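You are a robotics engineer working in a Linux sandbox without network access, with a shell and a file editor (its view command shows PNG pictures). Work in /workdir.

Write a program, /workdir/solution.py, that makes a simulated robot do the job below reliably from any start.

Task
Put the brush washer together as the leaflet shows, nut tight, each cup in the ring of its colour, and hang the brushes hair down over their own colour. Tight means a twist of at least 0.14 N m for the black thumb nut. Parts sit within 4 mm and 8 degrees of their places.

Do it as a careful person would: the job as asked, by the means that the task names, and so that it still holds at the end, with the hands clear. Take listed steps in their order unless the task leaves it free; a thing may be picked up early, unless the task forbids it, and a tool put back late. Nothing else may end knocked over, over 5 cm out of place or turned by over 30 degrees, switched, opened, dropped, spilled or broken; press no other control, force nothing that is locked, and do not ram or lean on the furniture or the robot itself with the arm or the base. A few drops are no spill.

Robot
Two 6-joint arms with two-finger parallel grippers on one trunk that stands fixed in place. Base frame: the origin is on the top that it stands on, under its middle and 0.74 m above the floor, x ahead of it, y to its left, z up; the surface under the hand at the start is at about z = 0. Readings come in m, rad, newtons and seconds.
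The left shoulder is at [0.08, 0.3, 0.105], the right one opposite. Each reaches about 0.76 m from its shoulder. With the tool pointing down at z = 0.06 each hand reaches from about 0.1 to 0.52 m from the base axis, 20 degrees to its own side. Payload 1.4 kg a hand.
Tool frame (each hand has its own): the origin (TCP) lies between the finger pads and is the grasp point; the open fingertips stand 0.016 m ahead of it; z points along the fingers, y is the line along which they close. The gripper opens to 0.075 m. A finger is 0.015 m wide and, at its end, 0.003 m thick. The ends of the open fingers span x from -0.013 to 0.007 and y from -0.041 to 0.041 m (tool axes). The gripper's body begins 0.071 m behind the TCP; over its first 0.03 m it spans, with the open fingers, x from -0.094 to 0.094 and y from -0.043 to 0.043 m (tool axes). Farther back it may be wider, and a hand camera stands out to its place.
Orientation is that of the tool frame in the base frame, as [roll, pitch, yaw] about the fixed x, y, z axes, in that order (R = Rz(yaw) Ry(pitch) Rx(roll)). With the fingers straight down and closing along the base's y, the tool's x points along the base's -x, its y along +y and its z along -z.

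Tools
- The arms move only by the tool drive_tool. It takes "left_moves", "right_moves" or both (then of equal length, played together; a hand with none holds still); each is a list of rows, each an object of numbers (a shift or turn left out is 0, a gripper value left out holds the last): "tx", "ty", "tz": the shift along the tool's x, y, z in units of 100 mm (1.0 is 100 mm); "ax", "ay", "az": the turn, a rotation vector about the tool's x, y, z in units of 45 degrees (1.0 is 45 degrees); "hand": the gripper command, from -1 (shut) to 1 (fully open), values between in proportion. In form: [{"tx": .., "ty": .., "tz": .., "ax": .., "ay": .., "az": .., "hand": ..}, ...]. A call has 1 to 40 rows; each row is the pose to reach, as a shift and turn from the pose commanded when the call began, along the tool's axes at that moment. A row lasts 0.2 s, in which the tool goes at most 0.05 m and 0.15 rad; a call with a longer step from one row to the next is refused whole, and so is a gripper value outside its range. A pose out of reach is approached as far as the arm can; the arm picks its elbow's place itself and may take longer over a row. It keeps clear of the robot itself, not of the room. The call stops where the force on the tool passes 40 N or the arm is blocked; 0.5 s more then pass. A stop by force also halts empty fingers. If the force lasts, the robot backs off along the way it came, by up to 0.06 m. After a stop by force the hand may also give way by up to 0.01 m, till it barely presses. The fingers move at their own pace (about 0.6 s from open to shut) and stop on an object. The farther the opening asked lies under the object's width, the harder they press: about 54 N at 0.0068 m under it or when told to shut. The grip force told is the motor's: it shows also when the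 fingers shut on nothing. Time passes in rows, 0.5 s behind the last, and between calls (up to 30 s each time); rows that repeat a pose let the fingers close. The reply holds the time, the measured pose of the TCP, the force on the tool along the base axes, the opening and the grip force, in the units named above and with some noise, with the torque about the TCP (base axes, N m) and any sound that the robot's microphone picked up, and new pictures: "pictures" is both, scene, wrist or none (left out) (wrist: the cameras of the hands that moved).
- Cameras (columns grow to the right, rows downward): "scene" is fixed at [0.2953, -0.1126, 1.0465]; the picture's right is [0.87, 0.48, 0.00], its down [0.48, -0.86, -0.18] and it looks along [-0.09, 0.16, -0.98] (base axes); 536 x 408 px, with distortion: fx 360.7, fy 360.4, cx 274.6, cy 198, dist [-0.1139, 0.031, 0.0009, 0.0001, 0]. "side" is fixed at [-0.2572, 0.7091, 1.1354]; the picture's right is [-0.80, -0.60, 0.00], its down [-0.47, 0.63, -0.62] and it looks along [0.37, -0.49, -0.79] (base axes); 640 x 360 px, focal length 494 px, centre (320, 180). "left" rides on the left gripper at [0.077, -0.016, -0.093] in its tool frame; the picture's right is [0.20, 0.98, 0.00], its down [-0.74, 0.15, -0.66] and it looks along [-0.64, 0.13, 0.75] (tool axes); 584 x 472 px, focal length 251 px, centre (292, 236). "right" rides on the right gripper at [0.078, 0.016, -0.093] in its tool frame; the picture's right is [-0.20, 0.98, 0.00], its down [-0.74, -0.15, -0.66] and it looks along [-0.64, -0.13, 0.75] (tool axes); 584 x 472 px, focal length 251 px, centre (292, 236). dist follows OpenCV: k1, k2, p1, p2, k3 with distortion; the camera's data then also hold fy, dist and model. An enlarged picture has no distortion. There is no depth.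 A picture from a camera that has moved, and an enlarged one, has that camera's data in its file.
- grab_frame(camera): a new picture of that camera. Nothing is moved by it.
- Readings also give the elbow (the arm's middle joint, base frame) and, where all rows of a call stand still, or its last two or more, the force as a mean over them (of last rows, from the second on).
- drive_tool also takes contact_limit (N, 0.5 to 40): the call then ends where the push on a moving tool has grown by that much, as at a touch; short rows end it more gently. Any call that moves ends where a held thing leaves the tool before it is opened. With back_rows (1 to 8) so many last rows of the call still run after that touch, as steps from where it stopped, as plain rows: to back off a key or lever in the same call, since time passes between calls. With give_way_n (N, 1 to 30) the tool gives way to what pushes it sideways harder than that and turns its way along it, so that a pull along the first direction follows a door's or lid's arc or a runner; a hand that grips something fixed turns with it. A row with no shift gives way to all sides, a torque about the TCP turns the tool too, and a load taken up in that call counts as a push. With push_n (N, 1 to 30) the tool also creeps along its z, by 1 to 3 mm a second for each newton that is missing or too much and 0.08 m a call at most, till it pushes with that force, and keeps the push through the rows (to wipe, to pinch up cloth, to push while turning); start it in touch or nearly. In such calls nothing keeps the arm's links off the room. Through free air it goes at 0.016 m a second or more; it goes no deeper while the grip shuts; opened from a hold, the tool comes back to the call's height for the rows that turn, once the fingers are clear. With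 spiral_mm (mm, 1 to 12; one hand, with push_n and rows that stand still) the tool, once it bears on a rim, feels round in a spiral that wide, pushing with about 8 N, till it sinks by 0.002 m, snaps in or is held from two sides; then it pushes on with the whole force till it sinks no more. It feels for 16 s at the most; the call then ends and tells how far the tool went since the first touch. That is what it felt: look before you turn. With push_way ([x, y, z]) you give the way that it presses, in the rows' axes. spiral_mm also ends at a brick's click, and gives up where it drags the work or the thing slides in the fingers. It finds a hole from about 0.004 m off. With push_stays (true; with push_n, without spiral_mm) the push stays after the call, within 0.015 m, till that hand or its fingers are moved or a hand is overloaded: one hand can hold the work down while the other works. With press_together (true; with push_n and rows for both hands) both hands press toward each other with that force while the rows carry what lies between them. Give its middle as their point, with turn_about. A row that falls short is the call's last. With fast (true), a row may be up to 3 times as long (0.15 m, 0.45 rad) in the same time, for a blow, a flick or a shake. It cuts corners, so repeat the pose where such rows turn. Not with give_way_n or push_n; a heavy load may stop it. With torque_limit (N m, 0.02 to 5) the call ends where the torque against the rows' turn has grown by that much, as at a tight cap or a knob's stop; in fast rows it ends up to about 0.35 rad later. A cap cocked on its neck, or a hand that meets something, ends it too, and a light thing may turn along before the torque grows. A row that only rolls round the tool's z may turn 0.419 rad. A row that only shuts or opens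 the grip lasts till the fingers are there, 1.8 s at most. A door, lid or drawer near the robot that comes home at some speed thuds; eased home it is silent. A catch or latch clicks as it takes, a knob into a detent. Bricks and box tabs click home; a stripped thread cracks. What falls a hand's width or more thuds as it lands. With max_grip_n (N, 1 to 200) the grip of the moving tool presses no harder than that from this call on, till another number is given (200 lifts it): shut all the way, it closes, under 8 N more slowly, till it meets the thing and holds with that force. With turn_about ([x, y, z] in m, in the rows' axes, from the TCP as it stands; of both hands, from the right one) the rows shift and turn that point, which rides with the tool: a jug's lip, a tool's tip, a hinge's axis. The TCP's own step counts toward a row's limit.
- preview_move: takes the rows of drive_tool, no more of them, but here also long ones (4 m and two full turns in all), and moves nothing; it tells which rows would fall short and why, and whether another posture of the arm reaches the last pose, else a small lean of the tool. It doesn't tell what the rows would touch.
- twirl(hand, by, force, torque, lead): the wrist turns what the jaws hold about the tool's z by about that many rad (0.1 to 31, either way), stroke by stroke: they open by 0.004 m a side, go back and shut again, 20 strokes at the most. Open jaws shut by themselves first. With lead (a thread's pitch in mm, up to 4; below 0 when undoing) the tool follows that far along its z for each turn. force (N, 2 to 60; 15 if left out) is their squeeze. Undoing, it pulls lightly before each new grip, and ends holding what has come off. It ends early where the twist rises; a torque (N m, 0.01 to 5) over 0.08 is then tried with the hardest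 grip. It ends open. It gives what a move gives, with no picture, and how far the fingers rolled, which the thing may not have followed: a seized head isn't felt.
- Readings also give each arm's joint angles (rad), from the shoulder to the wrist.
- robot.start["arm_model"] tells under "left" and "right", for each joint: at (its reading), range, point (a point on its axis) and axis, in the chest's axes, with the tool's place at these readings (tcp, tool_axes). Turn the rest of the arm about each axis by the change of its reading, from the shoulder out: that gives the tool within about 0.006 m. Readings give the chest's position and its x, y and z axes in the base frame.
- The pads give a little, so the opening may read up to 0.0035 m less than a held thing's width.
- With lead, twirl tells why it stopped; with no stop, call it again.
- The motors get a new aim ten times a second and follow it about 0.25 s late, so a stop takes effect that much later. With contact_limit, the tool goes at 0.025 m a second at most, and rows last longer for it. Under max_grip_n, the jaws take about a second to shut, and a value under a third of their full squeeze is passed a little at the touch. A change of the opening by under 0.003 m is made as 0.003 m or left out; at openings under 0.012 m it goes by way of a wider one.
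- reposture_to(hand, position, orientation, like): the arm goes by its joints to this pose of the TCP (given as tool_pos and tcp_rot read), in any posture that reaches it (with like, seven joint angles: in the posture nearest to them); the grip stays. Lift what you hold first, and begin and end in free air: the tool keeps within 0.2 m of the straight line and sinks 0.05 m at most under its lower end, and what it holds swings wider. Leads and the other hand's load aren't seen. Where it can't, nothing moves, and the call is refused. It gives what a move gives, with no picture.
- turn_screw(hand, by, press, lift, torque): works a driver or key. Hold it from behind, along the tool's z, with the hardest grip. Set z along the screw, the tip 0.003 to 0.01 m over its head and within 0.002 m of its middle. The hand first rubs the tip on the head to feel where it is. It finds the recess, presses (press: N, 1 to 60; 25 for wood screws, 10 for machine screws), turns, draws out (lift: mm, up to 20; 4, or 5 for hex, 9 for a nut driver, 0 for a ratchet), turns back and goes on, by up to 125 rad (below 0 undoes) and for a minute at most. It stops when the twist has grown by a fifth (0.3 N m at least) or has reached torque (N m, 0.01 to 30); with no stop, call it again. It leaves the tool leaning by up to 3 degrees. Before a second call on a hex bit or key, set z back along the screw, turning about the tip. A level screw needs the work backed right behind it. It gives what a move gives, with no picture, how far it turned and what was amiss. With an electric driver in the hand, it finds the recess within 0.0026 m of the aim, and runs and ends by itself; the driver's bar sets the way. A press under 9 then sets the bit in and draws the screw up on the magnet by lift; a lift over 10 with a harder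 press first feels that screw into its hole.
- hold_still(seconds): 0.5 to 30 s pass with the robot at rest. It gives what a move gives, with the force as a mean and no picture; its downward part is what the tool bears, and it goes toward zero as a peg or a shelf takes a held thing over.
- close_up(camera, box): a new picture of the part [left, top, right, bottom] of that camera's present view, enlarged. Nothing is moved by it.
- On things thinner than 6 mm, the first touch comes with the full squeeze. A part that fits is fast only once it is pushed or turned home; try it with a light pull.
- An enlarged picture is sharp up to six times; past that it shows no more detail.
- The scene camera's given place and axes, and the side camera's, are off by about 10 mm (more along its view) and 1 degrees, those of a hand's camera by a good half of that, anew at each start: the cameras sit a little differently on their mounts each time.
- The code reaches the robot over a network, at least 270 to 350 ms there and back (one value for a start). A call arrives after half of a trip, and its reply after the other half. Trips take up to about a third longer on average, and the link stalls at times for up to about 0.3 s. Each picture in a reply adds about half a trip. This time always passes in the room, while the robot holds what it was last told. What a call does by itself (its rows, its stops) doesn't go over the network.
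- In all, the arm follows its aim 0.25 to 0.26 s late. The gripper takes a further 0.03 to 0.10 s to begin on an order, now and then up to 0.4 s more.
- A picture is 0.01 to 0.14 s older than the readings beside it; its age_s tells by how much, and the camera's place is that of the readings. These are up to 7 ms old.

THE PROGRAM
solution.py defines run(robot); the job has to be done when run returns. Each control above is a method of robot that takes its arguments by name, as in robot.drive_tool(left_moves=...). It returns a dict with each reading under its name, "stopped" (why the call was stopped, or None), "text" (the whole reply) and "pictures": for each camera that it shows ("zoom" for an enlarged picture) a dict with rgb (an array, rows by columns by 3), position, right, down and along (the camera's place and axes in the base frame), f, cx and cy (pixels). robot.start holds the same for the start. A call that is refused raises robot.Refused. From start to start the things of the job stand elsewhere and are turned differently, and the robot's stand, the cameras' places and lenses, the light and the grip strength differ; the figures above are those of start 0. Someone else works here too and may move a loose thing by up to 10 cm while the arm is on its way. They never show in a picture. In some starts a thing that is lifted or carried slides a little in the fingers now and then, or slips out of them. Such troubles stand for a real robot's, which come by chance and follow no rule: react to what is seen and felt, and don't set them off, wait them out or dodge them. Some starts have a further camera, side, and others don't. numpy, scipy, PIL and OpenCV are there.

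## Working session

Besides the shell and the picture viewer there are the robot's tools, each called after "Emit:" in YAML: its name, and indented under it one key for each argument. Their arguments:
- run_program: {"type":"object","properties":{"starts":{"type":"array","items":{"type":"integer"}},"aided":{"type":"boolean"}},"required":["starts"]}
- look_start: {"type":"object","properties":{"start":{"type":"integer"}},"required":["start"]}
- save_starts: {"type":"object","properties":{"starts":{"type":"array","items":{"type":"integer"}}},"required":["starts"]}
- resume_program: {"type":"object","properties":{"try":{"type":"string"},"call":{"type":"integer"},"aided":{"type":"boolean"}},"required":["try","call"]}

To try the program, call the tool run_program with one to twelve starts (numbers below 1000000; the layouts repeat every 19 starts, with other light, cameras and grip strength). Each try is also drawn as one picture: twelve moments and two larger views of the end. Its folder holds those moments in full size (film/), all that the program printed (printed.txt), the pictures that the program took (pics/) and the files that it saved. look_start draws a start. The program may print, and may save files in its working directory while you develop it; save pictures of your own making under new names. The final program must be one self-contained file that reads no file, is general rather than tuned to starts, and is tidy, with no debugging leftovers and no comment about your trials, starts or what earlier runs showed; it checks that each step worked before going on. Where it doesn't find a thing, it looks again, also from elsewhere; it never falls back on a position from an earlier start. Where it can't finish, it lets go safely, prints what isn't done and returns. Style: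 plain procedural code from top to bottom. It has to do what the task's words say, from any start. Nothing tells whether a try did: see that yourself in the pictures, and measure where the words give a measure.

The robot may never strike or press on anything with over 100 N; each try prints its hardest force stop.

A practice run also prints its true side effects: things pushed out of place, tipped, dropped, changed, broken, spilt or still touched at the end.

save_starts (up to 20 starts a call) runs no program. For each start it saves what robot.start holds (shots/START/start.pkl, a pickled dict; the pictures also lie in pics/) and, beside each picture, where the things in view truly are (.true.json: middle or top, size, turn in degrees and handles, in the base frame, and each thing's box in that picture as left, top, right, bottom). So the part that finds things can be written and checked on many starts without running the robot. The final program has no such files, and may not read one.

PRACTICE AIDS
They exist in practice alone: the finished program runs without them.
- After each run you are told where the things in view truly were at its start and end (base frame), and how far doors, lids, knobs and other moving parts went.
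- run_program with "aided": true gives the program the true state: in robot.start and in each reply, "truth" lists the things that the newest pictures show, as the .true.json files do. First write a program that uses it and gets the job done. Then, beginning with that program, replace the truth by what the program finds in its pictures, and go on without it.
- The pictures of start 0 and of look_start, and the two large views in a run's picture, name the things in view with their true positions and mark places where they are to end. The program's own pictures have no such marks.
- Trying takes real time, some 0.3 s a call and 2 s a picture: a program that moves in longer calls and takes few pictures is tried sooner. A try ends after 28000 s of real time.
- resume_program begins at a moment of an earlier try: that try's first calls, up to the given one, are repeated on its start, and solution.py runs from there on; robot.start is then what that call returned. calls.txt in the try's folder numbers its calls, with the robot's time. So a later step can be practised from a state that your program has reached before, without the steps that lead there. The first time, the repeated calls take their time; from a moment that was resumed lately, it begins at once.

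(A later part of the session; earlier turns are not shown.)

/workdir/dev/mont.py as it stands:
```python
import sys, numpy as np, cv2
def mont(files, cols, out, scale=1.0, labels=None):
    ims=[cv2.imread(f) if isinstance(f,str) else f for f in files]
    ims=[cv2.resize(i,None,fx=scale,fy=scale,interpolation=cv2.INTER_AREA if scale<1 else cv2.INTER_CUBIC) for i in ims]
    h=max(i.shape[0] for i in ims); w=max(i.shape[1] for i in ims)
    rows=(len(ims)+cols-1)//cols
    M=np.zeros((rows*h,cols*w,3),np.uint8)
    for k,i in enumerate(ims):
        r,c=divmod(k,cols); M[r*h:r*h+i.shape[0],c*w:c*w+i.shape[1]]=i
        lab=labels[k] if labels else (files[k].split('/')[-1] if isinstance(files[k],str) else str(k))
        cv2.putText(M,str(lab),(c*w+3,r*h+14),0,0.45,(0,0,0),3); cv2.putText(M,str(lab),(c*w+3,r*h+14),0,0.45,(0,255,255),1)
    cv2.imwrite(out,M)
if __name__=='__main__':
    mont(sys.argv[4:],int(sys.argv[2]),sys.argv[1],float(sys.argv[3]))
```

```bash
cd /workdir; cat src/4a_outline.py src/4b_sight.py
```

```text
# ---------------------------------------------------------------- outlines

# An outline is a table of edge points in the thing's frame: place, direction along the edge,
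# direction out of the thing, and the mix of red, green and blue that is stronger inside.
SHADES = {"red": [0.7, -0.7, 0], "yellow": [0, 0.7, -0.7], "blue": [-0.7, 0, 0.7], "warm": [0.7, 0, -0.7],
          "dark": [-0.05, -0.35, -0.6], "white": [1, 0, 0], "any": [0, 0, 0],
          "red on white": [0.2, -0.9, 0], "yellow on white": [0, 0.2, -0.9], "blue on white": [-0.9, 0, 0.2]}


def edge_points(places, along, out, shade):
    return np.hstack(np.broadcast_arrays(places, along, out, np.array(SHADES[shade], float)))


def line(a, b, out, shade, count):
    a, b = np.array(a, float), np.array(b, float)
    return edge_points(np.linspace(a, b, count + 2)[1:-1], b - a, out, shade)


def spokes(turns):
    return np.c_[np.cos(turns), np.sin(turns), 0 * turns]


def circle(radius, height, shade, count):
    out = spokes(np.arange(count) * 2 * np.pi / count)
    return edge_points(radius * out + height * UP, np.cross(UP, out), out, shade)


def facing(points, eye):
    return np.einsum("ij,ij->i", eye - points[:, :3], points[:, 6:9]) > 0


def rim(eye, radius, bottom, top, shade, count, hollow=False):
    """The two half circles that bound a round wall as seen from the eye."""
    low, high = circle(radius, bottom, shade, count), circle(radius, top, shade, count)
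    if hollow:
        low[:, 6:9] = high[:, 6:9] = -low[:, 6:9]
    near = facing(high, eye)
    return np.vstack([low[near == (eye[2] > bottom)], high[near != (eye[2] > top)]])


def flanks(eye, profile, shade, count):
    """The two sides of a turned shape, given as (height, radius) pairs."""
    parts = []
    for (z0, r0), (z1, r1) in zip(profile, profile[1:]):
        z, r = np.linspace([z0, r0], [z1, r1], 2 * count + 1)[1::2].T
        slope = (r1 - r0) / (z1 - z0)
        cosine = (r + slope * (eye[2] - z)) / max(length(eye[:2]), 1)
        for side in (-1, 1):
            out = spokes(heading(eye) + side * np.arccos(cosine.clip(-1, 1)))
            points = edge_points(r[:, None] * out + np.outer(z, UP), slope * out + UP, out, shade)
            parts.append(points[np.abs(cosine) < 0.95])
    return np.vstack(parts)


def band(eye, radius, height, way, shade):
    """The edge across a rod, on the side that faces the eye."""
    out = spokes(heading(eye) + np.linspace(-0.6, 0.6, 4))
    return edge_points(radius * out + height * UP, np.cross(UP, out), way * UP, shade)


def corners(across, height):
    return across / 3 ** 0.5 * spokes(np.arange(6) * 60 * DEG) + height * UP


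def socket(across, height):
    ends = corners(across, height)
    return np.vstack([line(a, b, (a + b) * [1, 1, 0], "dark", 4) for a, b in zip(ends, np.roll(ends, 1, 0))])


def on_spokes(eye, part):
    """A part that stands 52 mm out on each of the three spokes."""
    parts = []
    for k in range(3):
        R, at = spin(2, k * 120 * DEG), 52 * spokes(np.array([k * 120 * DEG]))[0]
        points = part((eye - at) @ R, COLOURS[k])
        parts.append(np.c_[points[:, :3] @ R.T + at, points[:, 3:6] @ R.T, points[:, 6:9] @ R.T, points[:, 9:]])
    return np.vstack(parts)


def base_outline(eye, _):
    def ring(eye, colour):
        shade = colour + " on white"
        outer = rim(eye, 32, 12, 18.5, shade, 36)
        filled = THINGS[colour + " cup"]["seated"]
        return outer if filled else np.vstack([outer, rim(eye, 28, 12, 18.5, shade, 24, hollow=True)])

    plate = circle(91.6, 12, "white", 72)
    parts = [plate[~facing(plate, eye * [0.6, 0.6, 1])], on_spokes(eye, ring)]
    return np.vstack(parts + [socket(16.4, 36)] * (not THINGS["post"]["seated"]))


def cup_outline(eye, thing):
    colour = thing["colour"]
    mouth = [rim(eye, 25.1, 45, 45, colour, 40, hollow=True)] * bool(eye[2] > 55)
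    points = np.vstack([rim(eye, 27.1, 0.6, 45.2, colour, 40), flanks(eye, [(4, 27), (43, 27)], colour, 8), *mouth])
    points[points[:, 2] < 1, :2] *= 0.97  # the foot is rounded
    return points[points[:, 2] > 14] if thing["seated"] else points


def grid_outline(eye, _):
    return np.vstack([rim(eye, 22, 0.1, 5.9, "dark", 40), flanks(eye, [(0, 22), (6, 22)], "dark", 2),
                      rim(eye, 5.8, 40, 52.8, "dark", 12), flanks(eye, [(41, 5.8), (52, 5.8)], "dark", 4),
                      flanks(eye, [(22, 2.7), (38, 2.7)], "dark", 3)])


def nut_outline(eye, _):
    boss = np.vstack([circle(8, 0, "any", 18), circle(8, 3.5, "any", 18)])
    return np.vstack([rim(eye, 14, 6, 15.4, "dark", 36), flanks(eye, [(7, 14), (15, 14)], "dark", 4),
                      circle(3.1, 16, "dark", 12), circle(3.1, 0, "dark", 12),
                      boss[facing(boss, eye)], flanks(eye, [(0.5, 8), (3, 8)], "any", 2)])


def post_outline(eye, _):
    parts = [flanks(eye, [(115, 3), (125, 3)], "any", 3), band(eye, 2, 126, 1, "any")]
    for across, bottom, top, count in ((16, 3, 94, 10), (12, 96, 110.5, 3)):
        ends = corners(across, 0)
        faces = ends + np.roll(ends, 1, 0)
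        seen = np.einsum("ij,ij->i", faces, eye - ends) > 0.25 * length(faces) * length(eye[:2])
        for k in range(6):
            if seen[k] or seen[(k + 1) % 6]:
                parts.append(line(ends[k] + bottom * UP, ends[k] + top * UP, np.cross(UP, eye), "any", count))
            if seen[k]:
                parts.append(line(ends[k] + top * UP, ends[k - 1] + top * UP, UP, "any", 2))
            if seen[k] and bottom < 10:
                parts.append(line(ends[k] + bottom * UP, ends[k - 1] + bottom * UP, UP, "any", 2))
    return np.vstack(parts)


def hanger_outline(eye, _):
    def head(eye, _):
        parts = []
        for side in (-1, 1):
            parts.append(circle(6.25, 10, "dark", 12) + np.r_[0, 15 * side, np.zeros(10)])
            walls = np.vstack([line([-7, 27 * side, 10], [7, 27 * side, 10], [0, side, 0], "white", 3),
                               line([-33, 9 * side, 9.5], [-13, 9 * side, 9.5], [0, side, 0], "white", 4),
                               line([12 * side, 8, 10], [12 * side, 23, 10], [side, 0, 0], "white", 3),
                               line([12 * side, -8, 10], [12 * side, -23, 10], [side, 0, 0], "white", 3)])
            parts.append(walls[~facing(walls, eye)])
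        return np.vstack(parts)

    return np.vstack([on_spokes(eye, head), socket(12.5, 20), circle(16.5, 20, "any", 18)])


def brush_outline(eye, thing):
    colour = thing["colour"]
    handle = [(79, 5.25), (102, 5.25), (125, 5.2), (148, 4.35), (167, 2.9)]
    return np.vstack([
        flanks(eye, [(3, 1.3), (9, 3.4), (16, 4.8), (23, 4.5)], "warm", 2), band(eye, 4.5, 24, 1, "warm"),
        flanks(eye, [(26, 4.6), (44, 5.2)], "any", 3), band(eye, 5.25, 48.5, -1, colour),
        flanks(eye, [(50, 5.25), (69, 5.25)], colour, 4), flanks(eye, [(72.5, 9.4), (75.5, 9.4)], "dark", 2),
        band(eye, 8.5 if eye[2] > 74 else 5.3, 71.5, -1, "dark"),
        band(eye, 8.5 if eye[2] < 74 else 5.3, 76.5, 1, "dark"),
        flanks(eye, handle, colour, 4), band(eye, 1.5, 170, 1, colour)])


def leaflet_outline(*_):
    ends = carry(LEAFLET_LEAN, [[0, 210, 240], [0, 210, 0], [0, -210, 0], [0, -210, 240]])
    return np.vstack([line(a, b, a + b - 2 * ends.mean(0), "white", count)
                      for a, b, count in zip(ends, ends[1:], (18, 40, 18))])


def finger_outline(eye, thing):
    parts, half = [], thing["opening"] / MM / 2
    for side in (-1, 1):
        tip, bend, root, inner, back, heel = np.array(
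            [[6.24, 3, 16], [7.83, 6.02, -11], [7.7, 21.45, -48], [6.24, 0, 16], [-6.24, 0, 16], [-38.3, 0, -30]]
        ) * [1, side, 1] + [0, side * half, 0]
        parts += [line(tip, bend, [0, side, 0], "dark", 8), line(bend, root, [0, side, 0], "dark", 9),
                  line(inner, tip, UP, "dark", 2)]
        if side * eye[1] < half - 4:
            parts.append(line(back, heel, [0, -side, 0], "dark", 14))
        if side * eye[1] < half - 12:
            parts.append(line(inner, back, [0, -side, 0], "dark", 3))
    return np.vstack(parts)


OUTLINES = {"base": base_outline, "cup": cup_outline, "grid": grid_outline, "nut": nut_outline,
            "post": post_outline, "hanger": hanger_outline, "brush": brush_outline,
            "leaflet": leaflet_outline, "fingers": finger_outline}


def blocked_by(solid, points, eye):
    """Which of the points the solid hides from the eye."""
    at, round_, (a, b, bottom, top) = solid
    skin = 0.9 * MM
    start = (points - at[:3, 3]) @ at[:3, :3]
    way = (eye - points) @ at[:3, :3] + 1e-9
    cuts = [(np.array([[bottom + skin], [top - skin]]) - start[:, 2]) / way[:, 2]]
    if round_:
        square = np.einsum("ij,ij->i", way[:, :2], way[:, :2])
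        middle = -np.einsum("ij,ij->i", start[:, :2], way[:, :2]) / square
        inside = (b - skin) ** 2 - length(start[:, :2] + middle[:, None] * way[:, :2]) ** 2
        cuts.append(middle + np.array([[-1], [1]]) * np.sqrt(inside.clip(0) / square))
    else:
        cuts += [(np.array([[skin - half], [half - skin]]) - start[:, k]) / way[:, k] for k, half in enumerate((a, b))]
    enter, leave = np.min(cuts, 1).max(0).clip(0), np.max(cuts, 1).min(0).clip(max=1)
    hit = leave > enter
    if round_ and a:
        hit &= np.maximum(*[length(start[:, :2] + t[:, None] * way[:, :2]) for t in (enter, leave)]) > a + skin
    return hit


def hidden(points, eye, solids, balls=()):
    hit = np.zeros(len(points), bool)
    for solid in solids:
        hit |= blocked_by(solid, points, eye)
    if len(balls):
        way, to_ball = points - eye, balls[:, :3] - eye
        share = ((way @ to_ball.T) / length(way)[:, None] ** 2).clip(0, 1)
        hit |= (length(share[..., None] * way[:, None] - to_ball) < balls[:, 3]).any(1)
    return hit


def part_outline(view, thing, pose):
    """Edge points of the thing at this pose, in the base frame, but for those that it hides itself."""
    eye = (view["pose"][:3, 3] - pose[:3, 3]) @ pose[:3, :3]
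    points = OUTLINES[thing["kind"]](eye / MM, thing)
    if thing["kind"] not in ("leaflet", "fingers", "post", "brush"):
        points = points[~hidden(points[:, :3] * MM, eye, SOLIDS[thing["kind"]])]
    R = pose[:3, :3]
    return np.c_[carry(pose, points[:, :3] * MM), points[:, 3:6] @ R.T, points[:, 6:9] @ R.T, points[:, 9:]]


def outline(view, thing, pose):
    """The thing's edge points; those of the base take in the cups, and all that is seated on it hides some."""
    points, solids = [part_outline(view, thing, pose)], []
    for part in THINGS.values() if thing["kind"] == "base" else []:
        if part["seated"]:
            at = pose @ np.linalg.inv(thing["pose"]) @ part["pose"]
            solids += solids_of(part["kind"], at)
            if part["kind"] == "cup":
                points.append(part_outline(view, part, at))
    points = np.vstack(points)
    return points[~hidden(points[:, :3], view["pose"][:3, 3], solids + solids_of("base", pose))] if solids else points


# ---------------------------------------------------------------- pictures

def camera_pose(picture):
    axes = np.array([picture["right"], picture["down"], picture["along"]]).T
    return frame(Rotation.from_matrix(axes).as_matrix(), picture["position"])


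def lens_of(picture):
    return dict(size=np.array(picture["rgb"].shape[1::-1]), f=picture["f"], centre=np.array([picture["cx"], picture["cy"]]))


def view_of(picture, pose, own_hand=None):
    """A picture made ready for fitting, with the balls of the arms that stand in it."""
    balls = [placed_balls(tool_pose(hand), hand_balls(hand, ARMS[hand]["width"], camera=False))
             if hand == own_hand else robot_balls(hand, ARMS[hand]["q"], hand_balls(hand, ARMS[hand]["width"]))
             for hand in HANDS]
    return dict(lens_of(picture), image=cv2.GaussianBlur(picture["rgb"].astype(np.float32), (0, 0), 0.8),
                pose=pose, balls=np.vstack(balls), slopes={})


def project(view, points):
    local = (points - view["pose"][:3, 3]) @ view["pose"][:3, :3]
    return view["centre"] + view["f"] * local[..., :2] / local[..., 2:].clip(0.01)


def in_picture(view, pixels, border=6):
    return ((pixels > border) & (pixels < view["size"] - border)).all(-1)


def enlarged(camera, pose, point, zoom):
    """Close-up of the part of the camera's picture round a point."""
    lens = CELL["lenses"][camera]
    size = lens["size"]
    corner = np.clip(project(dict(lens, pose=pose), point) - size / zoom / 2, 0, size - size / zoom)
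    box = [*corner.tolist(), *(corner + size / zoom).tolist()]
    return CELL["robot"].close_up(camera=camera, box=box)["pictures"]["zoom"]


def hand_view(hand, point=None, zoom=1.6):
    """A new picture of the hand's camera: all of it, or enlarged round a point."""
    arm = ARMS[hand]
    if point is None:
        picture = CELL["robot"].grab_frame(camera=hand)["pictures"][hand]
    else:
        picture = enlarged(hand, tool_pose(hand) @ arm["mount"], point, zoom)
    arm["q"] = angles(shifted(camera_pose(picture) @ np.linalg.inv(arm["told_mount"]), -SHOULDERS[hand]))
    return view_of(picture, tool_pose(hand) @ arm["mount"], hand)


def framed_view(hand, points, most=5):
    """A new picture of the hand's camera, enlarged as far as all these points stay in it."""
    lens = dict(CELL["lenses"][hand], pose=tool_pose(hand) @ ARMS[hand]["mount"])
    pixels = project(lens, points).clip(0, lens["size"])
    low, high = pixels.min(0), pixels.max(0)
    ray = np.r_[((low + high) / 2 - lens["centre"]) / lens["f"], 1]
    return hand_view(hand, carry(lens["pose"], ray), np.clip((lens["size"] / (1.25 * (high - low) + 20)).min(), 1.1, most))


def scene_view(point=None):
    """A new picture of the scene camera: enlarged round a point, or all of it pieced together."""
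    if point is not None:
        return view_of(enlarged("scene", CELL["scene"], point, 3), CELL["scene"])
    lens = CELL["lenses"]["scene"]
    size, (cx, cy) = lens["size"], 3 * lens["centre"]
    whole = dict(rgb=np.zeros((*(size[::-1] * 3), 3), np.float32), f=2.8 * lens["f"], cx=cx, cy=cy)
    for corner in grid_of(*np.outer(size, [0.32, 0, 0.64])):
        box = [*corner.tolist(), *(corner + 0.36 * size).tolist()]
        tile = CELL["robot"].close_up(camera="scene", box=box)["pictures"]["zoom"]
        scale = whole["f"] / tile["f"]
        shift = [whole[c] - 0.5 - scale * (tile[c] - 0.5) for c in ("cx", "cy")]
        layer = cv2.warpAffine(np.dstack([tile["rgb"], np.ones(size[::-1])]).astype(np.float32),
                               np.c_[scale * np.eye(2), shift], tuple(3 * size))
        covered, filled = layer[..., 3] > 0.999, whole["rgb"].any(2)
        both = covered & filled
        gain = np.median((whole["rgb"][both] + 1) / (layer[both, :3] + 1), 0) if both.any() else 1
        whole["rgb"][covered & ~filled] = gain * layer[covered & ~filled, :3]
    return view_of(whole, CELL["scene"])


def across_edges(view, points):
    """Pixels of the edge points, and the picture's directions across the edges, out of the thing."""
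    pixels = project(view, points[:, :3])
    along, out = (project(view, points[:, :3] + 1e-6 * points[:, k:k + 3]) - pixels for k in (3, 6))
    normals = along[:, ::-1] * [1, -1] / (length(along)[:, None] + 1e-15)
    return pixels, normals * np.where(np.einsum("ij,ij->i", normals, out) < 0, -1, 1)[:, None]


def contrast(steps, shades):
    """How much the colour steps from outside to inside look like the expected ones."""
    return np.where(shades.any(-1), np.einsum("...c,...c->...", steps, shades), 0.45 * length(steps))


def scan(view, thing, trials, grain, keep=3, accept=lambda pose: True):
    """The poses whose outlines suit the picture best. trials: pairs of a pose and shifts for it."""
    trials = [(turn, shifts) for turn, shifts in trials if len(shifts)]
    if not trials:
        return []
    distance = length(trials[0][0][:3, 3] + trials[0][1].mean(0) - view["pose"][:3, 3])
    blur = float(np.round(np.clip(0.6 * grain * view["f"] / distance, 1, 8)))
    if blur not in view["slopes"]:
        smooth = cv2.GaussianBlur(np.log(view["image"] + 30), (0, 0), blur)
        slopes = np.stack(np.gradient(smooth, axis=(1, 0)), 2) * -2.5 * blur
        slopes[[0, -1]] = slopes[:, [0, -1]] = 0
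        view["slopes"][blur] = slopes
    slopes, limit = view["slopes"][blur], view["size"] - 1
    found = []
    for turn, shifts in trials:
        cells = np.floor((shifts - shifts.min(0)) / max(0.1, distance / 5)) @ [1, 100, 0]
        for cell in np.unique(cells):
            best = shifts[cells == cell]
            middle = best.mean(0)
            points = outline(view, thing, shifted(turn, middle))
            normals = across_edges(view, points)[1]
            for part in (slice(0, None, max(1, len(points) // 22)), slice(None)):
                places = points[part, :3] + (best - middle)[:, None]
                column, row = np.moveaxis(project(view, places).clip(0, limit).astype(int), -1, 0)
                steps = (slopes[row, column] * normals[part, :, None]).sum(2)
                scores = np.tanh(contrast(steps, points[part, 9:]) / 0.12).mean(1)
                order = np.argsort(-scores)[:max(40, len(best) // 25)]
                best, scores = best[order], scores[order]
            found += [(score, shifted(turn, shift)) for score, shift in zip(scores[:25], best)]
    poses = []
    for _, pose in sorted(found, key=lambda item: -item[0])[:1000]:
        if all(length(gap(pose, other) * [1, 1, 1, 0.04, 0.04, 0.04]) > 0.015 for other in poses) and accept(pose):
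            poses.append(pose)
        if len(poses) == keep:
            break
    return poses


def nearest_edges(view, points, reach):
    """For each edge point: its pixel, the way across, how far off the picture's edge lies, and its strength."""
    pixels, normals = across_edges(view, points)
    offsets = np.arange(-reach - 1.5, reach + 1.6, 0.5)
    tracks = (pixels[:, None] + offsets[:, None] * normals[:, None] - 0.5).astype(np.float32)
    aside = (normals[:, None, ::-1] * [1.3, -1.3]).astype(np.float32)
    colours = sum(cv2.remap(view["image"], tracks + k * aside, None, cv2.INTER_LINEAR, borderMode=cv2.BORDER_REPLICATE)
                  for k in (-1, 0, 1)) / 3
    steps = (colours[:, :-4] - colours[:, 4:]) / (colours.mean(1, keepdims=True) + 30)
    strength = contrast(steps, points[:, None, 9:])
    before, at, after, offsets = strength[:, :-2], strength[:, 1:-1], strength[:, 2:], offsets[3:-3]
    peaks = np.where((at >= before) & (at > after), np.tanh(at / 0.25), -1)
    pick = np.arange(len(points)), (peaks * (1 - 0.5 * (offsets / reach) ** 2)).argmax(1)
    bend = np.minimum(before[pick] - 2 * at[pick] + after[pick], -1e-6)
    off = offsets[pick[1]] + (0.25 * (before[pick] - after[pick]) / bend).clip(-0.5, 0.5)
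    return pixels, normals, off, np.where(peaks[pick] > 0, at[pick], 0)


def fit(sights, pose, spread, pivot=None, solids=(), reach=3.0):
    """Move the pose until the outlines lie on the pictures' edges.

    sights: (view, thing) pairs. spread: how far the pose may be off, in mm and degrees, along and
    about the pivot's axes. Returns the pose and the share of the edge points that were met.
    """
    pivot = frame(p=pose[:3, 3]) if pivot is None else pivot
    held, x = np.linalg.inv(pivot) @ pose, np.zeros(6)
    # The seventh unknown is by how many pixels blur and glare make the thing look fatter.
    stiffness = np.diag(1 / np.r_[np.multiply(spread, [MM] * 3 + [DEG] * 3) + 1e-7, 0.7] ** 2)
    for step, share in enumerate((1, 1, 0.7, 0.5, 0.35, 0.25, 0, 0, 0)):
        moved = pivot @ nudge(x)
        if step in (0, 3, 6):
            shown, total = [], 0
            for view, thing in sights:
                points = outline(view, thing, moved @ held)
                total += len(points)
                points = points[in_picture(view, project(view, points[:, :3]))
                                & ~hidden(points[:, :3], view["pose"][:3, 3], solids, view["balls"])]
                shown.append((view, points, np.linalg.inv(moved)))
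            shown = [item for item in shown if len(item[1]) >= 10]
            if not shown:
                return pose, 0.0
        slopes, offs, weights, met = [], [], [], []
        for view, points, back in shown:
            D = moved @ back
            points = np.c_[carry(D, points[:, :3]), points[:, 3:6] @ D[:3, :3].T, points[:, 6:9] @ D[:3, :3].T, points[:, 9:]]
            scale = view["f"] * MM / np.median(length(points[:, :3] - view["pose"][:3, 3]))
            pixels, normals, off, strength = nearest_edges(view, points, max(2.0, 0.8 * scale, share * reach * scale))
            trials = [carry(pivot @ nudge(x + d) @ np.linalg.inv(moved), points[:, :3]) for d in 1e-5 * np.eye(6)]
            slopes.append(np.c_[np.einsum("knd,nd->nk", project(view, np.array(trials)) - pixels, normals) / 1e-5,
                                points[:, 9:].any(1)])
            offs.append(off)
            weights.append(np.c_[np.tanh(strength / 0.1), 0 * off + max(0.6, 0.3 * scale, 0.4 * share * reach * scale)])
            met.append((strength > 0.035) & (np.abs(off) < max(1.3, 0.65 * scale)))
        slopes, offs, (trust, noise) = np.vstack(slopes), np.concatenate(offs), np.vstack(weights).T
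        change = np.zeros(7)
        for _ in range(3):
            weight = 0.3 * trust / (noise ** 2 + (offs - slopes @ change) ** 2)
            change = np.linalg.solve(slopes.T * weight @ slopes + stiffness,
                                     slopes.T @ (weight * offs) - stiffness[:, :6] @ x)
        x = x + change[:6]
    met = np.concatenate(met)
    return pivot @ nudge(x) @ held, met.sum() / max(len(met), 0.25 * total, 16)
```

```bash
cd /workdir; cat src/5_plan.py; cat dev/harness.py; cat dev/n5.py; cat dev/lib.py
```

```text
# ---------------------------------------------------------------- grasps

# at: places of the grip on the thing's axis; spare: others, to move it on the table;
# below: how far the fingertips reach under the grip;
# width and open: finger opening on the thing and on the way to it; force: squeeze in N;
# depth: how far the thing goes into its seat; turns: its equal turns about its axis;
# twist: how many degrees it may turn about that axis as the fingers close;
# slack: how many degrees short of a stance it may be let go, to tip into it by itself.
GRIPS = {
    "cup": dict(at=[35], spare=[12], below=11, width=54, open=75, force=14, depth=7, turns=24, twist=0, slack=18),
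    "grid": dict(at=[47], below=8, width=12, open=30, force=45, depth=41, turns=24, twist=0, slack=35),
    "post": dict(at=[80, 68], spare=[45, 15], below=6, width=18.4, open=38, force=45, depth=24, turns=6, twist=8, slack=0),
    "hanger": dict(at=[16.5], below=5, width=31.5, open=50, force=35, depth=32, turns=3, twist=3, slack=0),
    "nut": dict(at=[11], below=5.5, width=28, open=46, force=25, depth=6, turns=24, twist=0, slack=18),
    "brush": dict(at=[94, 132], spare=[58, 30], below=7, width=10.5, open=24, force=30, depth=71.5, turns=36, twist=0, slack=0),
}
HOVER = 0.065
DETOUR = 0.04  # what a grasp is worth that only serves to set the thing down anew
NUT_SET = frame(p=[0, 0, 0.026])  # the nut over the hanger: set on its stud, and tight
NUT_HOME = frame(p=[0, 0, 0.020])
NUT_PITCH = 0.001
NUT_TWIST = 0.22  # N m


def holding_poses(kind, pose, yaw, tilt, at):
    """Tool poses with these headings and tilts that hold the thing at these places on its axis."""
    R = pointing_down(yaw, tilt)
    points = pose[:3, 3] + at[:, None] * pose[:3, 2]
    below = np.minimum(GRIPS[kind]["below"] * MM, points[:, 2] - 0.002)
    bite = 0.016 - (below - 0.0062 * np.abs(np.sin(tilt))) / np.cos(tilt)
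    return frame(R, points - bite[:, None] * R[:, :, 2])


def grasp_poses(kind, pose, to_table):
    """Tool poses that hold the thing where it stands or lies, and how plain each is, from 0 to 1."""
    sizes, usual = GRIPS[kind], stance_of(kind, pose) == LOOKS[kind]["stances"][0]
    yaws = heading(pose[:3, 2]) * (abs(pose[2, 2]) < 0.995) + np.arange(0, 360, 180 if is_lying(pose) else 15) * DEG
    if kind == "hanger":  # its hub has six flats
        yaws = heading(pose[:3, 0]) + np.arange(6) * 60 * DEG
    tilts = np.arange(-45, 56, 5) if is_lying(pose) or not usual else np.array([0, 8, 16, 24, 32, 40, -12])
    places = sizes["at"] + sizes.get("spare", []) * (to_table or not usual)
    leans = np.arange(-36, 37, 12) if kind == "brush" and is_lying(pose) else [0]
    yaw, tilt, at, lean = grid_of(yaws, tilts * DEG, places, np.multiply(leans, DEG)).T
    poses = pose @ frame(spin(2, lean)) @ np.linalg.inv(pose) @ holding_poses(kind, pose, yaw, tilt, at * MM)
    balls = placed_balls(poses, hand_balls("left", (sizes["width"] + 2) * MM, camera=False))
    along = 0.003 * pose[:3, 2] * (kind == "brush")  # its collar has to stay clear of the fingers
    fits = room_for(balls, solids_of(kind, shifted(pose, along))) > -0.001
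    plain = 1 - 0.6 * np.abs(lean) - 0.3 * np.abs(tilt) * (not is_lying(pose)) - 2 * np.abs(poses[:, :3, 1] @ pose[:3, 2])
    return poses[fits], (plain * np.where(np.isin(at, sizes["at"]) | (not usual), 1, 0.5))[fits]


def approach_ratings(hand, name, poses, narrow):
    """How well the hand can come down on the thing in each pose, and its opening for that.

    narrow: the fingers are only just open, and may graze what the thing lies against.
    """
    sizes = GRIPS[THINGS[name]["kind"]]
    if narrow:
        return 0.3 * rating(hand, poses, (0, 0.025, HOVER), sizes["width"] * MM, [name]), (sizes["width"] + 9) * MM
    return rating(hand, poses, (0, 0.025, HOVER), sizes["open"] * MM, [name]), sizes["open"] * MM


def rating(hand, poses, rises, opening, without, margin=0.02):
    """How well the hand can work at each pose and at these heights over it; under 0 it cannot."""
    q = np.stack([joints_for(hand, raised(poses, rise)) for rise in rises])
    bent = np.nan_to_num(q[..., 2]).min(0) - STRETCHED
    score = np.minimum((joint_room(q).min(0) - margin) / 0.2, bent / 0.7).clip(max=1)
    for row in q:
        able = np.flatnonzero(score > 0)
        if len(able):
            free = clearances(hand, row[able], opening, without=without, alone=True).min(1)
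            score[able] = np.minimum(score[able], 0.1 + free / 0.01)
    return score


def best_seat_pose(hand, name, seat, grip):
    """Best of the thing's equal turns in which to set it into its seat: (rating, tool pose)."""
    kind = THINGS[name]["kind"]
    sizes = GRIPS[kind]
    poses = seat @ frame(spin(2, np.arange(sizes["turns"]) * 2 * np.pi / sizes["turns"])) @ np.linalg.inv(grip)
    top = sizes["depth"] * MM + 0.008
    score = rating(hand, poses, (0, top / 2, top), (sizes["width"] + 11) * MM, [name])
    if kind in ("post", "brush"):  # better with room to draw the hand back
        back = rating(hand, poses @ frame(p=[0, 0, -0.03]), [0.0], (sizes["width"] + 11) * MM, [name])
        score = np.where(back > 0, score, 0.3 * score)
    to_middle = THINGS["base"]["pose"][:2, 3] - seat[:2, 3]
    score = np.where(score > 0, score + 0.02 * (1 - poses[:, :2, 0] @ to_middle / 0.3), score)
    return score.max() * (kind in ("post", "brush") or grip[2, 2] < -0.73), poses[score.argmax()]


def setting_down(kind, grip, stance, yaws):
    """For each heading of the tool: its pose to let the held thing go over the origin, and the thing's pose
    at rest; and how far the thing has to drop because the fingers meet the table first."""
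    held = np.arctan2(-grip[0, 2], -grip[2, 2])
    tilt = held - np.copysign(stance * DEG, held)
    slack = GRIPS[kind]["slack"] * DEG
    short = tilt - np.clip(tilt - np.clip(tilt, -20 * DEG, 30 * DEG), -slack, slack)
    tools, rests = (frame(pointing_down(yaws, angle)) for angle in (short, tilt))
    tools = shifted(tools, onto_table(kind, tools @ grip))
    balls = placed_balls(tools, hand_balls("left", GRIPS[kind]["width"] * MM, camera=False))
    drop = (0.001 + balls[..., 3] - balls[..., 2]).max().clip(0)
    return shifted(tools, drop * UP), shifted(rests @ grip, onto_table(kind, rests @ grip)), drop


def ways_down(kind, grip):
    """The stances in which the thing, held like this, can be set on the table, each with a rating."""
    ways = []
    for rank, stance in enumerate(LOOKS[kind]["stances"]):
        tool, _, drop = setting_down(kind, grip, stance, 0.0)
        if drop < 0.006 and tool[2, 2] < -0.55:
            ways.append((0.3 ** rank * tool[2, 2] ** 2 * (1 - 100 * drop), stance))
    return sorted(ways)[::-1]


def within_reach(hand, tool):
    """The pose, or one with the held thing in the same place and the tool tilted until the arm can reach it."""
    grip = ARMS[hand]["grip"]
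    point = (tool @ grip)[:3, 3]
    sideways = np.cross(point - SHOULDERS[hand], UP) / length((point - SHOULDERS[hand])[:2])
    for tilt in np.arange(0, 26) * DEG:
        pose = frame(p=point) @ nudge(np.r_[0, 0, 0, tilt * sideways]) @ frame(p=-point) @ tool
        if joint_room(joints_for(hand, pose)) > 0.005:
            return pose
    raise Trouble("the pose is out of reach")


def best_grasp(name, pose, seat):
    """Best way to take a thing from its pose to a seat, or else to the table: (rating, hand, pose in the tool)."""
    kind = THINGS[name]["kind"]
    poses, plain = grasp_poses(kind, pose, seat is None)
    grips = np.linalg.inv(poses) @ pose
    best = (0, None, None)
    for hand in HANDS:
        score = plain * np.max([approach_ratings(hand, name, poses, narrow)[0] for narrow in {False, seat is None}], 0)
        for failed_hand, tool in THINGS[name]["failed"]:
            score[(length(gap(tool, poses) * [8, 8, 8, 1, 1, 1]) < 0.5) & (failed_hand == hand)] *= 0.3
        tried = set()
        for k in np.argsort(-score):
            if score[k] <= best[0]:
                break
            axis = tuple(grips[k, :3, 2:].round(3).ravel())
            if axis in tried and GRIPS[kind]["turns"] > 6:
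                continue
            tried.add(axis)
            if seat is None:
                onward = max([worth for worth, _ in ways_down(kind, grips[k])], default=0)
            else:
                onward = min(1, best_seat_pose(hand, name, seat, grips[k])[0])
            best = max(best, (score[k] * onward, hand, grips[k]), key=lambda item: item[0])
    return best


def best_stroke(pose):
    """The hand and the tool poses for a long clockwise turn round the nut, with little tilt."""
    best = (0, None, None)
    for hand in HANDS:
        for tilt in np.array([0, 5, 10, 16, 24, -8, -16]) * DEG:
            poses = holding_poses("nut", pose, *grid_of(-np.arange(80) * 0.12, tilt, GRIPS["nut"]["at"][0] * MM).T)
            able = rating(hand, poses, [0.0], GRIPS["nut"]["open"] * MM, ["nut"], margin=0.04) > 0
            for run in np.split(np.arange(len(poses)), np.flatnonzero(np.diff(able)) + 1):
                run = run[max(0, len(run) // 2 - 13):][:26]
                best = max(best, (able[run].sum() * (1 - abs(tilt)), hand, poses[run]), key=lambda item: item[0])
    if best[0] < 4:
        raise Trouble("no hand can turn the nut")
    return best[1:]


def relay_spot(hand, name, seat):
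    """Where to set the held thing down so that it can be taken further: (tool pose, the thing's pose at rest)."""
    kind, grip = THINGS[name]["kind"], ARMS[hand]["grip"]
    places = grid_of(np.arange(0.14, 0.5, 0.02), np.arange(-0.15, 0.46, 0.02), [0.0])[:, None]
    best = (0, None, None)
    for worth, stance in ways_down(kind, grip):
        tools, rests = (shifted(poses, places).reshape(-1, 4, 4)
                        for poses in setting_down(kind, grip, stance, np.arange(24) * 15 * DEG)[:2])
        able = np.flatnonzero((joint_room(joints_for(hand, tools)) > 0.1) & (beyond_area(core_of(kind, rests)) < -0.03))
        able = CELL["rng"].permutation(able)[:1500]
        able = able[room_of(name, rests[able]) > 0.022][:200] if len(able) else able
        scores = rating(hand, tools[able], (0, 0.03, HOVER), (GRIPS[kind]["width"] + 11) * MM, [name])
        for score, k in sorted(zip(scores[scores > 0].round(1), able[scores > 0]), key=lambda item: -item[0])[:40]:
            if worth * score > best[0]:
                onward = best_grasp(name, rests[k], seat)[0] or 0.03 * best_grasp(name, rests[k], None)[0]
                best = max(best, (worth * score * onward, tools[k], rests[k]), key=lambda item: item[0])
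            if best[0] > 0.6 * worth * score:
                break
    if best[1] is None:
        raise Trouble(f"there is no place to lay the {name} down")
    dev_note("relay", name, best[0], best[2][:3, 3] / MM, best[2][:3, 2])  #DEV
    return best[1:]




# ================================================================ dev harness
import pickle, time, json, os, traceback
np.set_printoptions(precision=1, suppress=True, linewidth=220)
DEV = dict(n=0, truth=[], clock=0, pics=0)
_log = open('log.txt', 'a', buffering=1)
def log(*a): print(f"[{DEV['n']} {DEV['clock']:.0f}s cpu{time.process_time():.0f}]", *[f'{x:.2f}' if isinstance(x, (float, np.floating)) else x for x in a], file=_log)
class Proxy:
    def __init__(s, r): s.r = r; s.start = r.start; s.Refused = r.Refused
    def __getattr__(s, k):
        def f(**kw):
            try: r = getattr(s.r, k)(**kw)
            except s.Refused as e:
                DEV['n'] += 1; log('REFUSED', k, e); raise
            DEV['n'] += 1; DEV['clock'] = r.get('clock', DEV['clock']); DEV['reply'] = r
            assert DEV['n'] < 4000
            if r.get('truth'): DEV['truth'] = r['truth']; print(json.dumps([DEV['n'], r['truth']]), file=open('truth.txt', 'a'))
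            print(DEV['n'], k, {a: (len(b) if a.endswith('moves') else b) for a, b in kw.items()}, '\n', r.get('text'), file=open('replies.txt', 'a'))
            return r
        return f
def dev_true(name, pose, raw=0):
    th = THINGS[name]; mid = dict(base=18, cup=22.5, grid=27, post=63, hanger=10, nut=8, brush=85)[th['kind']]
    c = carry(pose, mid * MM * UP); key = th['kind']
    T = [t for t in DEV['truth'] if key in t['name'].split()[-1] and (not th['colour'] or th['colour'] in t['name'])]
    if not T: return ''
    if key == 'hanger': c = carry(pose, 14 * MM * UP); P = [np.array(t['handles'][0]) for t in T]
    else: P = [np.array(t['centre']) for t in T]
    k = np.argmin([length(p - c) for p in P]); return (c - P[k], T[k]['tilt']) if raw else f"err{(c - P[k]) / MM} tilt{T[k]['tilt']}"
def dev_draw(view, items, tag):
    im = view['image'].clip(0, 255).astype(np.uint8)[:, :, ::-1].copy()
    for thing, pose in items:
        P = outline(view, thing, pose); u, n, off, st = nearest_edges(view, P, 2.5); hid = hidden(P[:, :3], view['pose'][:3, 3], [], view['balls'])
        for p, o, s, h in zip(u, off, st, hid):
            if np.abs(p).max() < 5000: cv2.circle(im, tuple(np.round((p - .5) * 8).astype(int).tolist()), 8, (255, 0, 255) if h else (0, 255, 0) if s > .035 and abs(o) < 1.3 else (0, 0, 255), -1, cv2.LINE_AA, 3)
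    cv2.putText(im, f"{DEV['n']} {tag}", (4, 16), 0, .55, (0, 255, 255), 1)
    cv2.imwrite(f"v{DEV['n']:04d}_{tag.replace(' ', '_')}.jpg", im)
def dev_keep(view, tag, **more):
    pickle.dump(dict(view=dict(view, image=view['image'].round().clip(0, 255).astype(np.uint8), slopes={}), ARMS=ARMS, THINGS=THINGS, rack=CELL['rack'], **more), open(f"s{DEV['n']:04d}_{tag.replace(' ', '_')}.pkl", 'wb'))
def dev_reply(hand, reply):
    if reply['stopped'] or np.abs(ARMS[hand]['aim'] - ARMS[hand]['q']).max() > 0.06 or 'sound' in reply['text'] or 'out of reach' in reply['text']:
        log('  stop', hand, reply['stopped'], 'F', np.array(reply[hand + '_ft_force']), 'lag', (ARMS[hand]['aim'] - ARMS[hand]['q']) * 1e3, [l for l in reply['text'].split('\n') if 'sound' in l or 'out of reach' in l])
def dev_candidate(view, name, pose, share):
    DEV['view'] = view; print(DEV['n'], name, round(share, 2), pose[:3, 3] / MM, file=open('cands.txt', 'a'))
    if DEV.get('best', (0, 0, 0))[:2] != (DEV['n'], name) or share > DEV['best'][2]: DEV['best'] = (DEV['n'], name, share)
def dev_note(*a, **k):
    log(*a)
    if a[0] == 'fingers': dev_draw(k['views'][0][0], [(k['views'][0][1], k['pose'])], 'fingers')
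    if a[0] == 'solve': dev_draw(DEV['view'], [], 'solve')
def dev_survey(view):
    dev_draw(view, [(t, t['pose']) for t in THINGS.values() if t['pose'] is not None], 'survey'); dev_keep(view, 'survey')
    log('survey missing', [n for n, t in THINGS.items() if t['pose'] is None])
def dev_seen(name, before, pose):
    log('seen', name, DEV['best'][2], 'moved', (pose - before)[:3, 3] / MM, gap(before, pose)[3:] / DEG, dev_true(name, pose))
    dev_draw(DEV['view'], [(THINGS[name], pose)], 'seen ' + name); dev_keep(DEV['view'], 'seen', name=name, before=before, pose=pose, truth=DEV['truth'])
def dev_rel(name, pose):
    a, b = dev_true(name, pose, 1), dev_true('base', THINGS['base']['pose'], 1)
    return '' if a == '' or b == '' else f'rel{(a[0] - b[0]) / MM} tilt{a[1]}'
def dev_held(hand, views, pose, share, g):
    name = ARMS[hand]['holds']
    log('held', name, len(views), share, g / ([MM] * 3 + [DEG] * 3), dev_rel(name, pose), 'mytilt', np.arccos(min(1, pose[2, 2])) / DEG)
    b = THINGS['base']
    for k, view in enumerate(views): dev_draw(view, [(THINGS[name], pose)] + [(b, b['pose'])] * (len(views) > 1), f'held{k} ' + name); dev_keep(view, f'held{k}', name=name, hand=hand, pose=pose, truth=DEV['truth'])
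def dev_checked(views, name, pose, share, off):
    log('checked', name, len(views), share, off / ([MM] * 3 + [DEG]), dev_rel(name, pose))
    for k, view in enumerate(views): dev_draw(view, [(THINGS[name], pose)], f'check{k} ' + name); dev_keep(view, f'check{k}', name=name, pose=pose, truth=DEV['truth'])
def dev_trouble(name, trouble):
    name = str(name)
    log('TROUBLE', name, trouble)
    if not isinstance(trouble, Trouble): log(traceback.format_exc())
    if 'view' in DEV: dev_draw(DEV['view'], [(t, t['pose']) for t in THINGS.values() if t['pose'] is not None and t['kind'] != 'leaflet'], 'trouble'); dev_keep(DEV['view'], 'trouble', name=name)
    DEV['troubles'] = DEV.get('troubles', 0) + 1
    if DEV['troubles'] > MAXTROUBLE: raise SystemError('too many troubles')
def dev_mark(tag):
    log('MARK', tag)
    pickle.dump((DEV['n'], ARMS, THINGS, {k: v for k, v in CELL.items() if k != 'robot'}), open(f"ck{DEV['n']:04d}.pkl", 'wb'))
    if STOP and STOP in tag: raise SystemError('stop at ' + tag)
def dev_post(*a): print("   post colour", np.round(a, 2).tolist(), file=open("cands.txt", "a"))
def dev_nut(hand):
    dev_mark('nut over stud'); raise SystemError('nut')
_run = run
def run(robot):
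    robot = Proxy(robot)
    try:
        if not RESUME: return _run(robot)
        import glob
        here = np.r_[[angles(frame(Rotation.from_euler('xyz', robot.start[h + '_tcp_rot']).as_matrix(), robot.start[h + '_tool_pos'] - SHOULDERS[h])) for h in HANDS]]
        def far(f):
            a = pickle.load(open(f, 'rb'))[1]; return np.abs(here - [a[h]['q'] for h in HANDS]).sum()
        f = min(sorted(glob.glob('/workdir/runs/' + RESUME + '/ck*.pkl'))[::-1], key=far); log('resume', f, far(f) * 1e3)
        DEV['n'], a, t, c = pickle.load(open(f, 'rb')); robot.start.setdefault('pictures', {}); [robot.start['pictures'].setdefault(cam, dict(rgb=np.zeros((2, 2, 3)), f=1, cx=1, cy=1, right=[1, 0, 0], down=[0, 1, 0], along=[0, 0, 1], position=[0, 0, 0])) for cam in ('scene', 'left', 'right')]; [a[h].setdefault('told_mount', nudge(dict(left=[0.07751, -0.0161, -0.09337, -0.59918, -0.48836, 1.30371], right=[0.0776, 0.01614, -0.09269, -0.51459, -0.63262, 1.68974])[h])) for h in HANDS]; start_up(robot); fresh = {n: dict(host=x['host'], seat=x['seat']) for n, x in THINGS.items()}; [t[n].update(x) for n, x in fresh.items()]; [a[h].setdefault(k, v) for h in HANDS for k, v in ARMS[h].items()]; [t[n].setdefault(k, v) for n in t for k, v in THINGS[n].items()]; ARMS.update(a); THINGS.update(t); CELL.update(c, robot=robot); cv2.setNumThreads(1)
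        if 'resumed' in globals(): return resumed(robot)
        assemble(); print('left', [s[0] for s in steps_left()])
        clear_hands()
    except SystemError as e: print('END', e); log('END', e)
    except Exception: log(traceback.format_exc()); print(traceback.format_exc()[-600:])
    finally: log('finished')
from lib import *
for f in sys.argv[2:]:
    d=load_view(f); v=d['view']; name=d['name']; th=THINGS[name]; kind=th['kind']
    if sys.argv[1] not in name: continue
    th['fell']=True; th['pose']=d.get('before',th['pose']); t0=time.time(); CAND.clear()
    scene=v['pose'][2,3]>.8
    P=search_table(v,name) if scene else search_near(v,name)
    T=[t for t in d.get('truth',[]) if kind in t['name'] and (not th['colour'] or th['colour'] in t['name'])]
    if P is None: print(f[-32:],'none',max([c[2] for c in CAND],default=0)); continue
    c=carry(P,dict(nut=8,brush=85,cup=22.5,grid=27,post=63,hanger=10)[kind]*MM*UP); T=sorted(T,key=lambda t:length(c-t['centre']))
    print(f[-32:],'scene' if scene else 'hand ','share %.2f'%max(c[2] for c in CAND),'tilt %.0f'%(np.arccos(P[2,2].clip(-1,1))/DEG),'az %.0f'%(heading(P[:3,2])/DEG),c/MM,(T[0]['tilt'],(c-T[0]['centre'])/MM) if T else '','%.1fs'%(time.time()-t0))
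import json,time,sys,pickle,glob
for f in sorted(glob.glob('/workdir/src/[1-5]*.py')): exec(compile(open(f).read(),f,'exec'))
from mont import mont
MOUNTS = {"left": nudge([0.07751, -0.0161, -0.09337, -0.59918, -0.48836, 1.30371]), "right": nudge([0.0776, 0.01614, -0.09269, -0.51459, -0.63262, 1.68974])}
CELL['felt']=[]
def fix_arms():
    for h in HANDS: ARMS[h].setdefault('told_mount',MOUNTS[h])
np.set_printoptions(precision=2,suppress=True,linewidth=200); cv2.setNumThreads(1)
CAND=[]
def dev_candidate(view,name,pose,share): CAND.append((name,pose,share))
def unpack(v): return dict(v,size=np.array(v['image'].shape[1::-1]),image=v['image'].astype(np.float32),slopes={})
def lying(c,az,half,roll=0): 
    R=spin(2,az)@spin(1,np.pi/2)@spin(2,roll); return frame(R,np.array(c)-half*R[:,2])
def truths(s):
    T=json.load(open(f'/workdir/shots/{s}/pics/000_scene.true.json'))['things']; out={}
    for cam in ('side','left','right'):
        for t in json.load(open(f'/workdir/shots/{s}/pics/000_{cam}.true.json'))['things']:
            if not any(t['centre']==u['centre'] for u in T): T.append(t)
    for t in T:
        kind=[k for k in ('base','cup','grid','post','hanger','nut','brush') if k in t['name']][0]; c=np.array(t['centre']); y=t['yaw']*DEG
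        col=[k for k in COLOURS if k in t['name']]; name=(col[0]+' ' if col else '')+kind
        if kind in('grid','brush'): name+=' %d'%(1+sum(n.startswith(name) for n in out))
        if kind=='post': P=lying(c,y+np.pi,.063,np.pi/2)
        elif kind=='brush': P=lying(c,y-np.pi/2,.085)
        elif kind=='hanger': P=frame(spin(2,y+np.pi/2),np.array(t['handles'][0])*[1,1,0])
        else: P=frame(spin(2,y+np.pi/2),c*[1,1,0])
        out[name]=dict(kind=kind,pose=P,colour=col[0] if col else None)
    return out
def blank():
    THINGS.clear(); CELL.update(rack=[],rng=np.random.default_rng(0))
    for h in HANDS: ARMS[h]=dict(offsets=np.zeros(6),origin=SHOULDERS[h],mount=MOUNTS[h],told_mount=MOUNTS[h],q=RESTS[h],holds=None,width=.075)
    for n in ['leaflet','base']+[c+' cup' for c in COLOURS]+['grid 1','grid 2','grid 3','hanger']+[f'{c} brush {i}' for c in COLOURS for i in (1,2)]+['post','nut']:
        w=n.split(); THINGS[n]=dict(kind=[k for k in w if k in SOLIDS][0],colour=w[0] if w[0] in COLOURS else None,pose=None,seated=False,fell=False,failed=[],misled=[],jams=0)
def draw(view,items,im=None,size=1):
    im=view['image'].clip(0,255).astype(np.uint8)[:,:,::-1].copy() if im is None else im
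    for thing,pose in items:
        P=outline(view,thing,pose); u,n,off,st=nearest_edges(view,P,2.5); hid=hidden(P[:,:3],view['pose'][:3,3],[],view['balls'])
        for p,o,s,h in zip(u,off,st,hid):
            if np.abs(p).max()<5000: cv2.circle(im,tuple(np.round((p-.5)*8).astype(int).tolist()),8*size,(255,0,255) if h else (0,255,0) if s>.035 and abs(o)<1.3 else (0,0,255),-1,cv2.LINE_AA,3)
    return im
POST=[]
def dev_post(*a): POST.append(np.round(a,2))
def load_ck(f):
    n,a,t,c=pickle.load(open(f,'rb')); ARMS.update(a); THINGS.clear(); THINGS.update(t); CELL.update(c)
    for x in THINGS.values(): x.setdefault('fell',False); x.setdefault('misled',[])
    fix_arms()
def load_view(f):
    d=pickle.load(open(f,'rb')); THINGS.clear(); THINGS.update(d['THINGS']); ARMS.update(d['ARMS']); CELL['rack']=d['rack']; d['view']=unpack(d['view'])
    for x in THINGS.values(): x.setdefault('fell',False); x.setdefault('misled',[])
    fix_arms()
    return d
```

```bash
cd /workdir; grep -n "post" runs/031_start106/log.txt | head -70 | cut -c1-200; ls runs/031_start106 | grep post | head -50
```

```text
156:[197 381s cpu46] MARK fit in the post
157:[201 401s cpu46] seen post 0.85 moved [-0.2  3.   0.5] [ 0.  -0.1  0. ] err[ 1.6 -1.5  1.2] tilt90
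158:[204 408s cpu46] gripped post left 17.40 [ 1.8 -1.4  0.5  0.   0.  -0.4] tilt/lean [-10.   0.]
160:[206 412s cpu46] SLIP post [442.9 193.   75.3]
161:[206 412s cpu46] TROUBLE post the post has slipped out of the fingers
162:[206 412s cpu46] MARK fit in the post
163:[209 420s cpu46] seen post 0.56 moved [0. 0. 0.] [-0. -0.  0.] err[ 0.1  3.1 12. ] tilt90
164:[211 428s cpu47] seen post 0.64 moved [7.3 7.2 9.1] [ 0.4 21.8 -0.6] err[29.   0.3 21.6] tilt90
165:[211 428s cpu47] TROUBLE post the post has been moved
166:[211 428s cpu47] MARK fit in the post
167:[213 431s cpu48] TROUBLE post the post is not where it was
168:[213 431s cpu48] MARK fit in the post
170:[226 456s cpu53] seen post 0.95 moved [0. 0. 0.] [-0. -0.  0.] err[ 1.1 12.1  0. ] tilt90
171:[228 462s cpu54] seen post 0.54 moved [ -0.1 -13.7   8.5] [-2.6  0.1 -0.4] err[ 1.1 -1.7  5.6] tilt90
172:[230 465s cpu54] seen post 0.57 moved [-1.4 -1.7 -4.5] [ 1.   0.6 -0.7] err[ 0.3 -3.3  2.2] tilt90
173:[235 474s cpu54] gripped post left 17.40 [-0.4  1.7 -0.3 -0.2  0.4 -0.3] tilt/lean [26.6 -1.1]
174:[237 476s cpu54] held post 1 0.70 [ 0.5  0.   1.8  0.  -1.1 -0.4] rel[-1.7 -2.7  3.7] tilt91 mytilt 89.81
175:[237 476s cpu54] MARK holding post
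180:[244 496s cpu58] held post 3 0.56 [ 1.4  0.5  0.5  0.4 -0.6  0.5] rel[0.3 0.9 0.1] tilt178 mytilt 0.55
181:[244 496s cpu59] over post [ -0.2   3.4 -11.1   0.4   0.4   0.2]
184:[252 505s cpu60] held post 3 0.60 [-0.  -0.2 -0.3  0.2 -0.4 -0.4] rel[-0.2  0.6  0.9] tilt178 mytilt 0.49
185:[252 505s cpu60] over post [-1.3 -0.9  1.1 -0.5  0.  -0.1]
186:[254 511s cpu60] lowered post [ 0.3 -2.   0.7] [1.  2.4 4.2]
190:[258 515s cpu61] checked post 2 0.17 [-0.6  0.   0.3  0.7] rel[-7.1  4.4  0.3] tilt173
192:[262 528s cpu62] checked post 1 0.52 [0.9 0.2 0.6 1.3] rel[-5.2  2.9  0.6] tilt173
203:[274 552s cpu63] checked post 2 0.30 [ 0.2  1.1  0.1 -0.6] rel[-6.3  5.7  0.1] tilt173
208:[280 557s cpu64] checked post 2 0.30 [ 0.3 -0.   0.  -0.3] rel[-6.2  4.4 -0. ] tilt173
213:[286 563s cpu65] checked post 2 0.29 [-0.1  0.4 -0.  -0.2] rel[-6.8  4.9 -0. ] tilt173
v0201_seen_post.jpg
v0209_seen_post.jpg
v0211_seen_post.jpg
v0226_seen_post.jpg
v0228_seen_post.jpg
v0230_seen_post.jpg
v0237_held0_post.jpg
v0244_held0_post.jpg
v0244_held1_post.jpg
v0244_held2_post.jpg
v0252_held0_post.jpg
v0252_held1_post.jpg
v0252_held2_post.jpg
v0258_check0_post.jpg
v0258_check1_post.jpg
v0262_check0_post.jpg
v0274_check0_post.jpg
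v0274_check1_post.jpg
v0280_check0_post.jpg
v0280_check1_post.jpg
v0286_check0_post.jpg
v0286_check1_post.jpg
```

```bash
cd /workdir; R=runs/031_start106; python3 dev/mont.py /tmp/m.png 3 1 $R/v0226_seen_post.jpg $R/v0228_seen_post.jpg $R/v0230_seen_post.jpg $R/v0237_held0_post.jpg $R/v0244_held0_post.jpg $R/v0244_held1_post.jpg $R/v0209_seen_post.jpg $R/v0211_seen_post.jpg $R/v0262_check0_post.jpg; python3 -c "
import cv2; print(cv2.imread('/tmp/m.png').shape)"; grep -h "held post\|checked post\|seen post" runs/031_start1*/log.txt | grep -v "^$" | awk '{print $4,$5,$6,$7}' | sort | uniq -c | head -120 | column -c 200
```

```text
(1416, 1752, 3)bash: column: command not found
```

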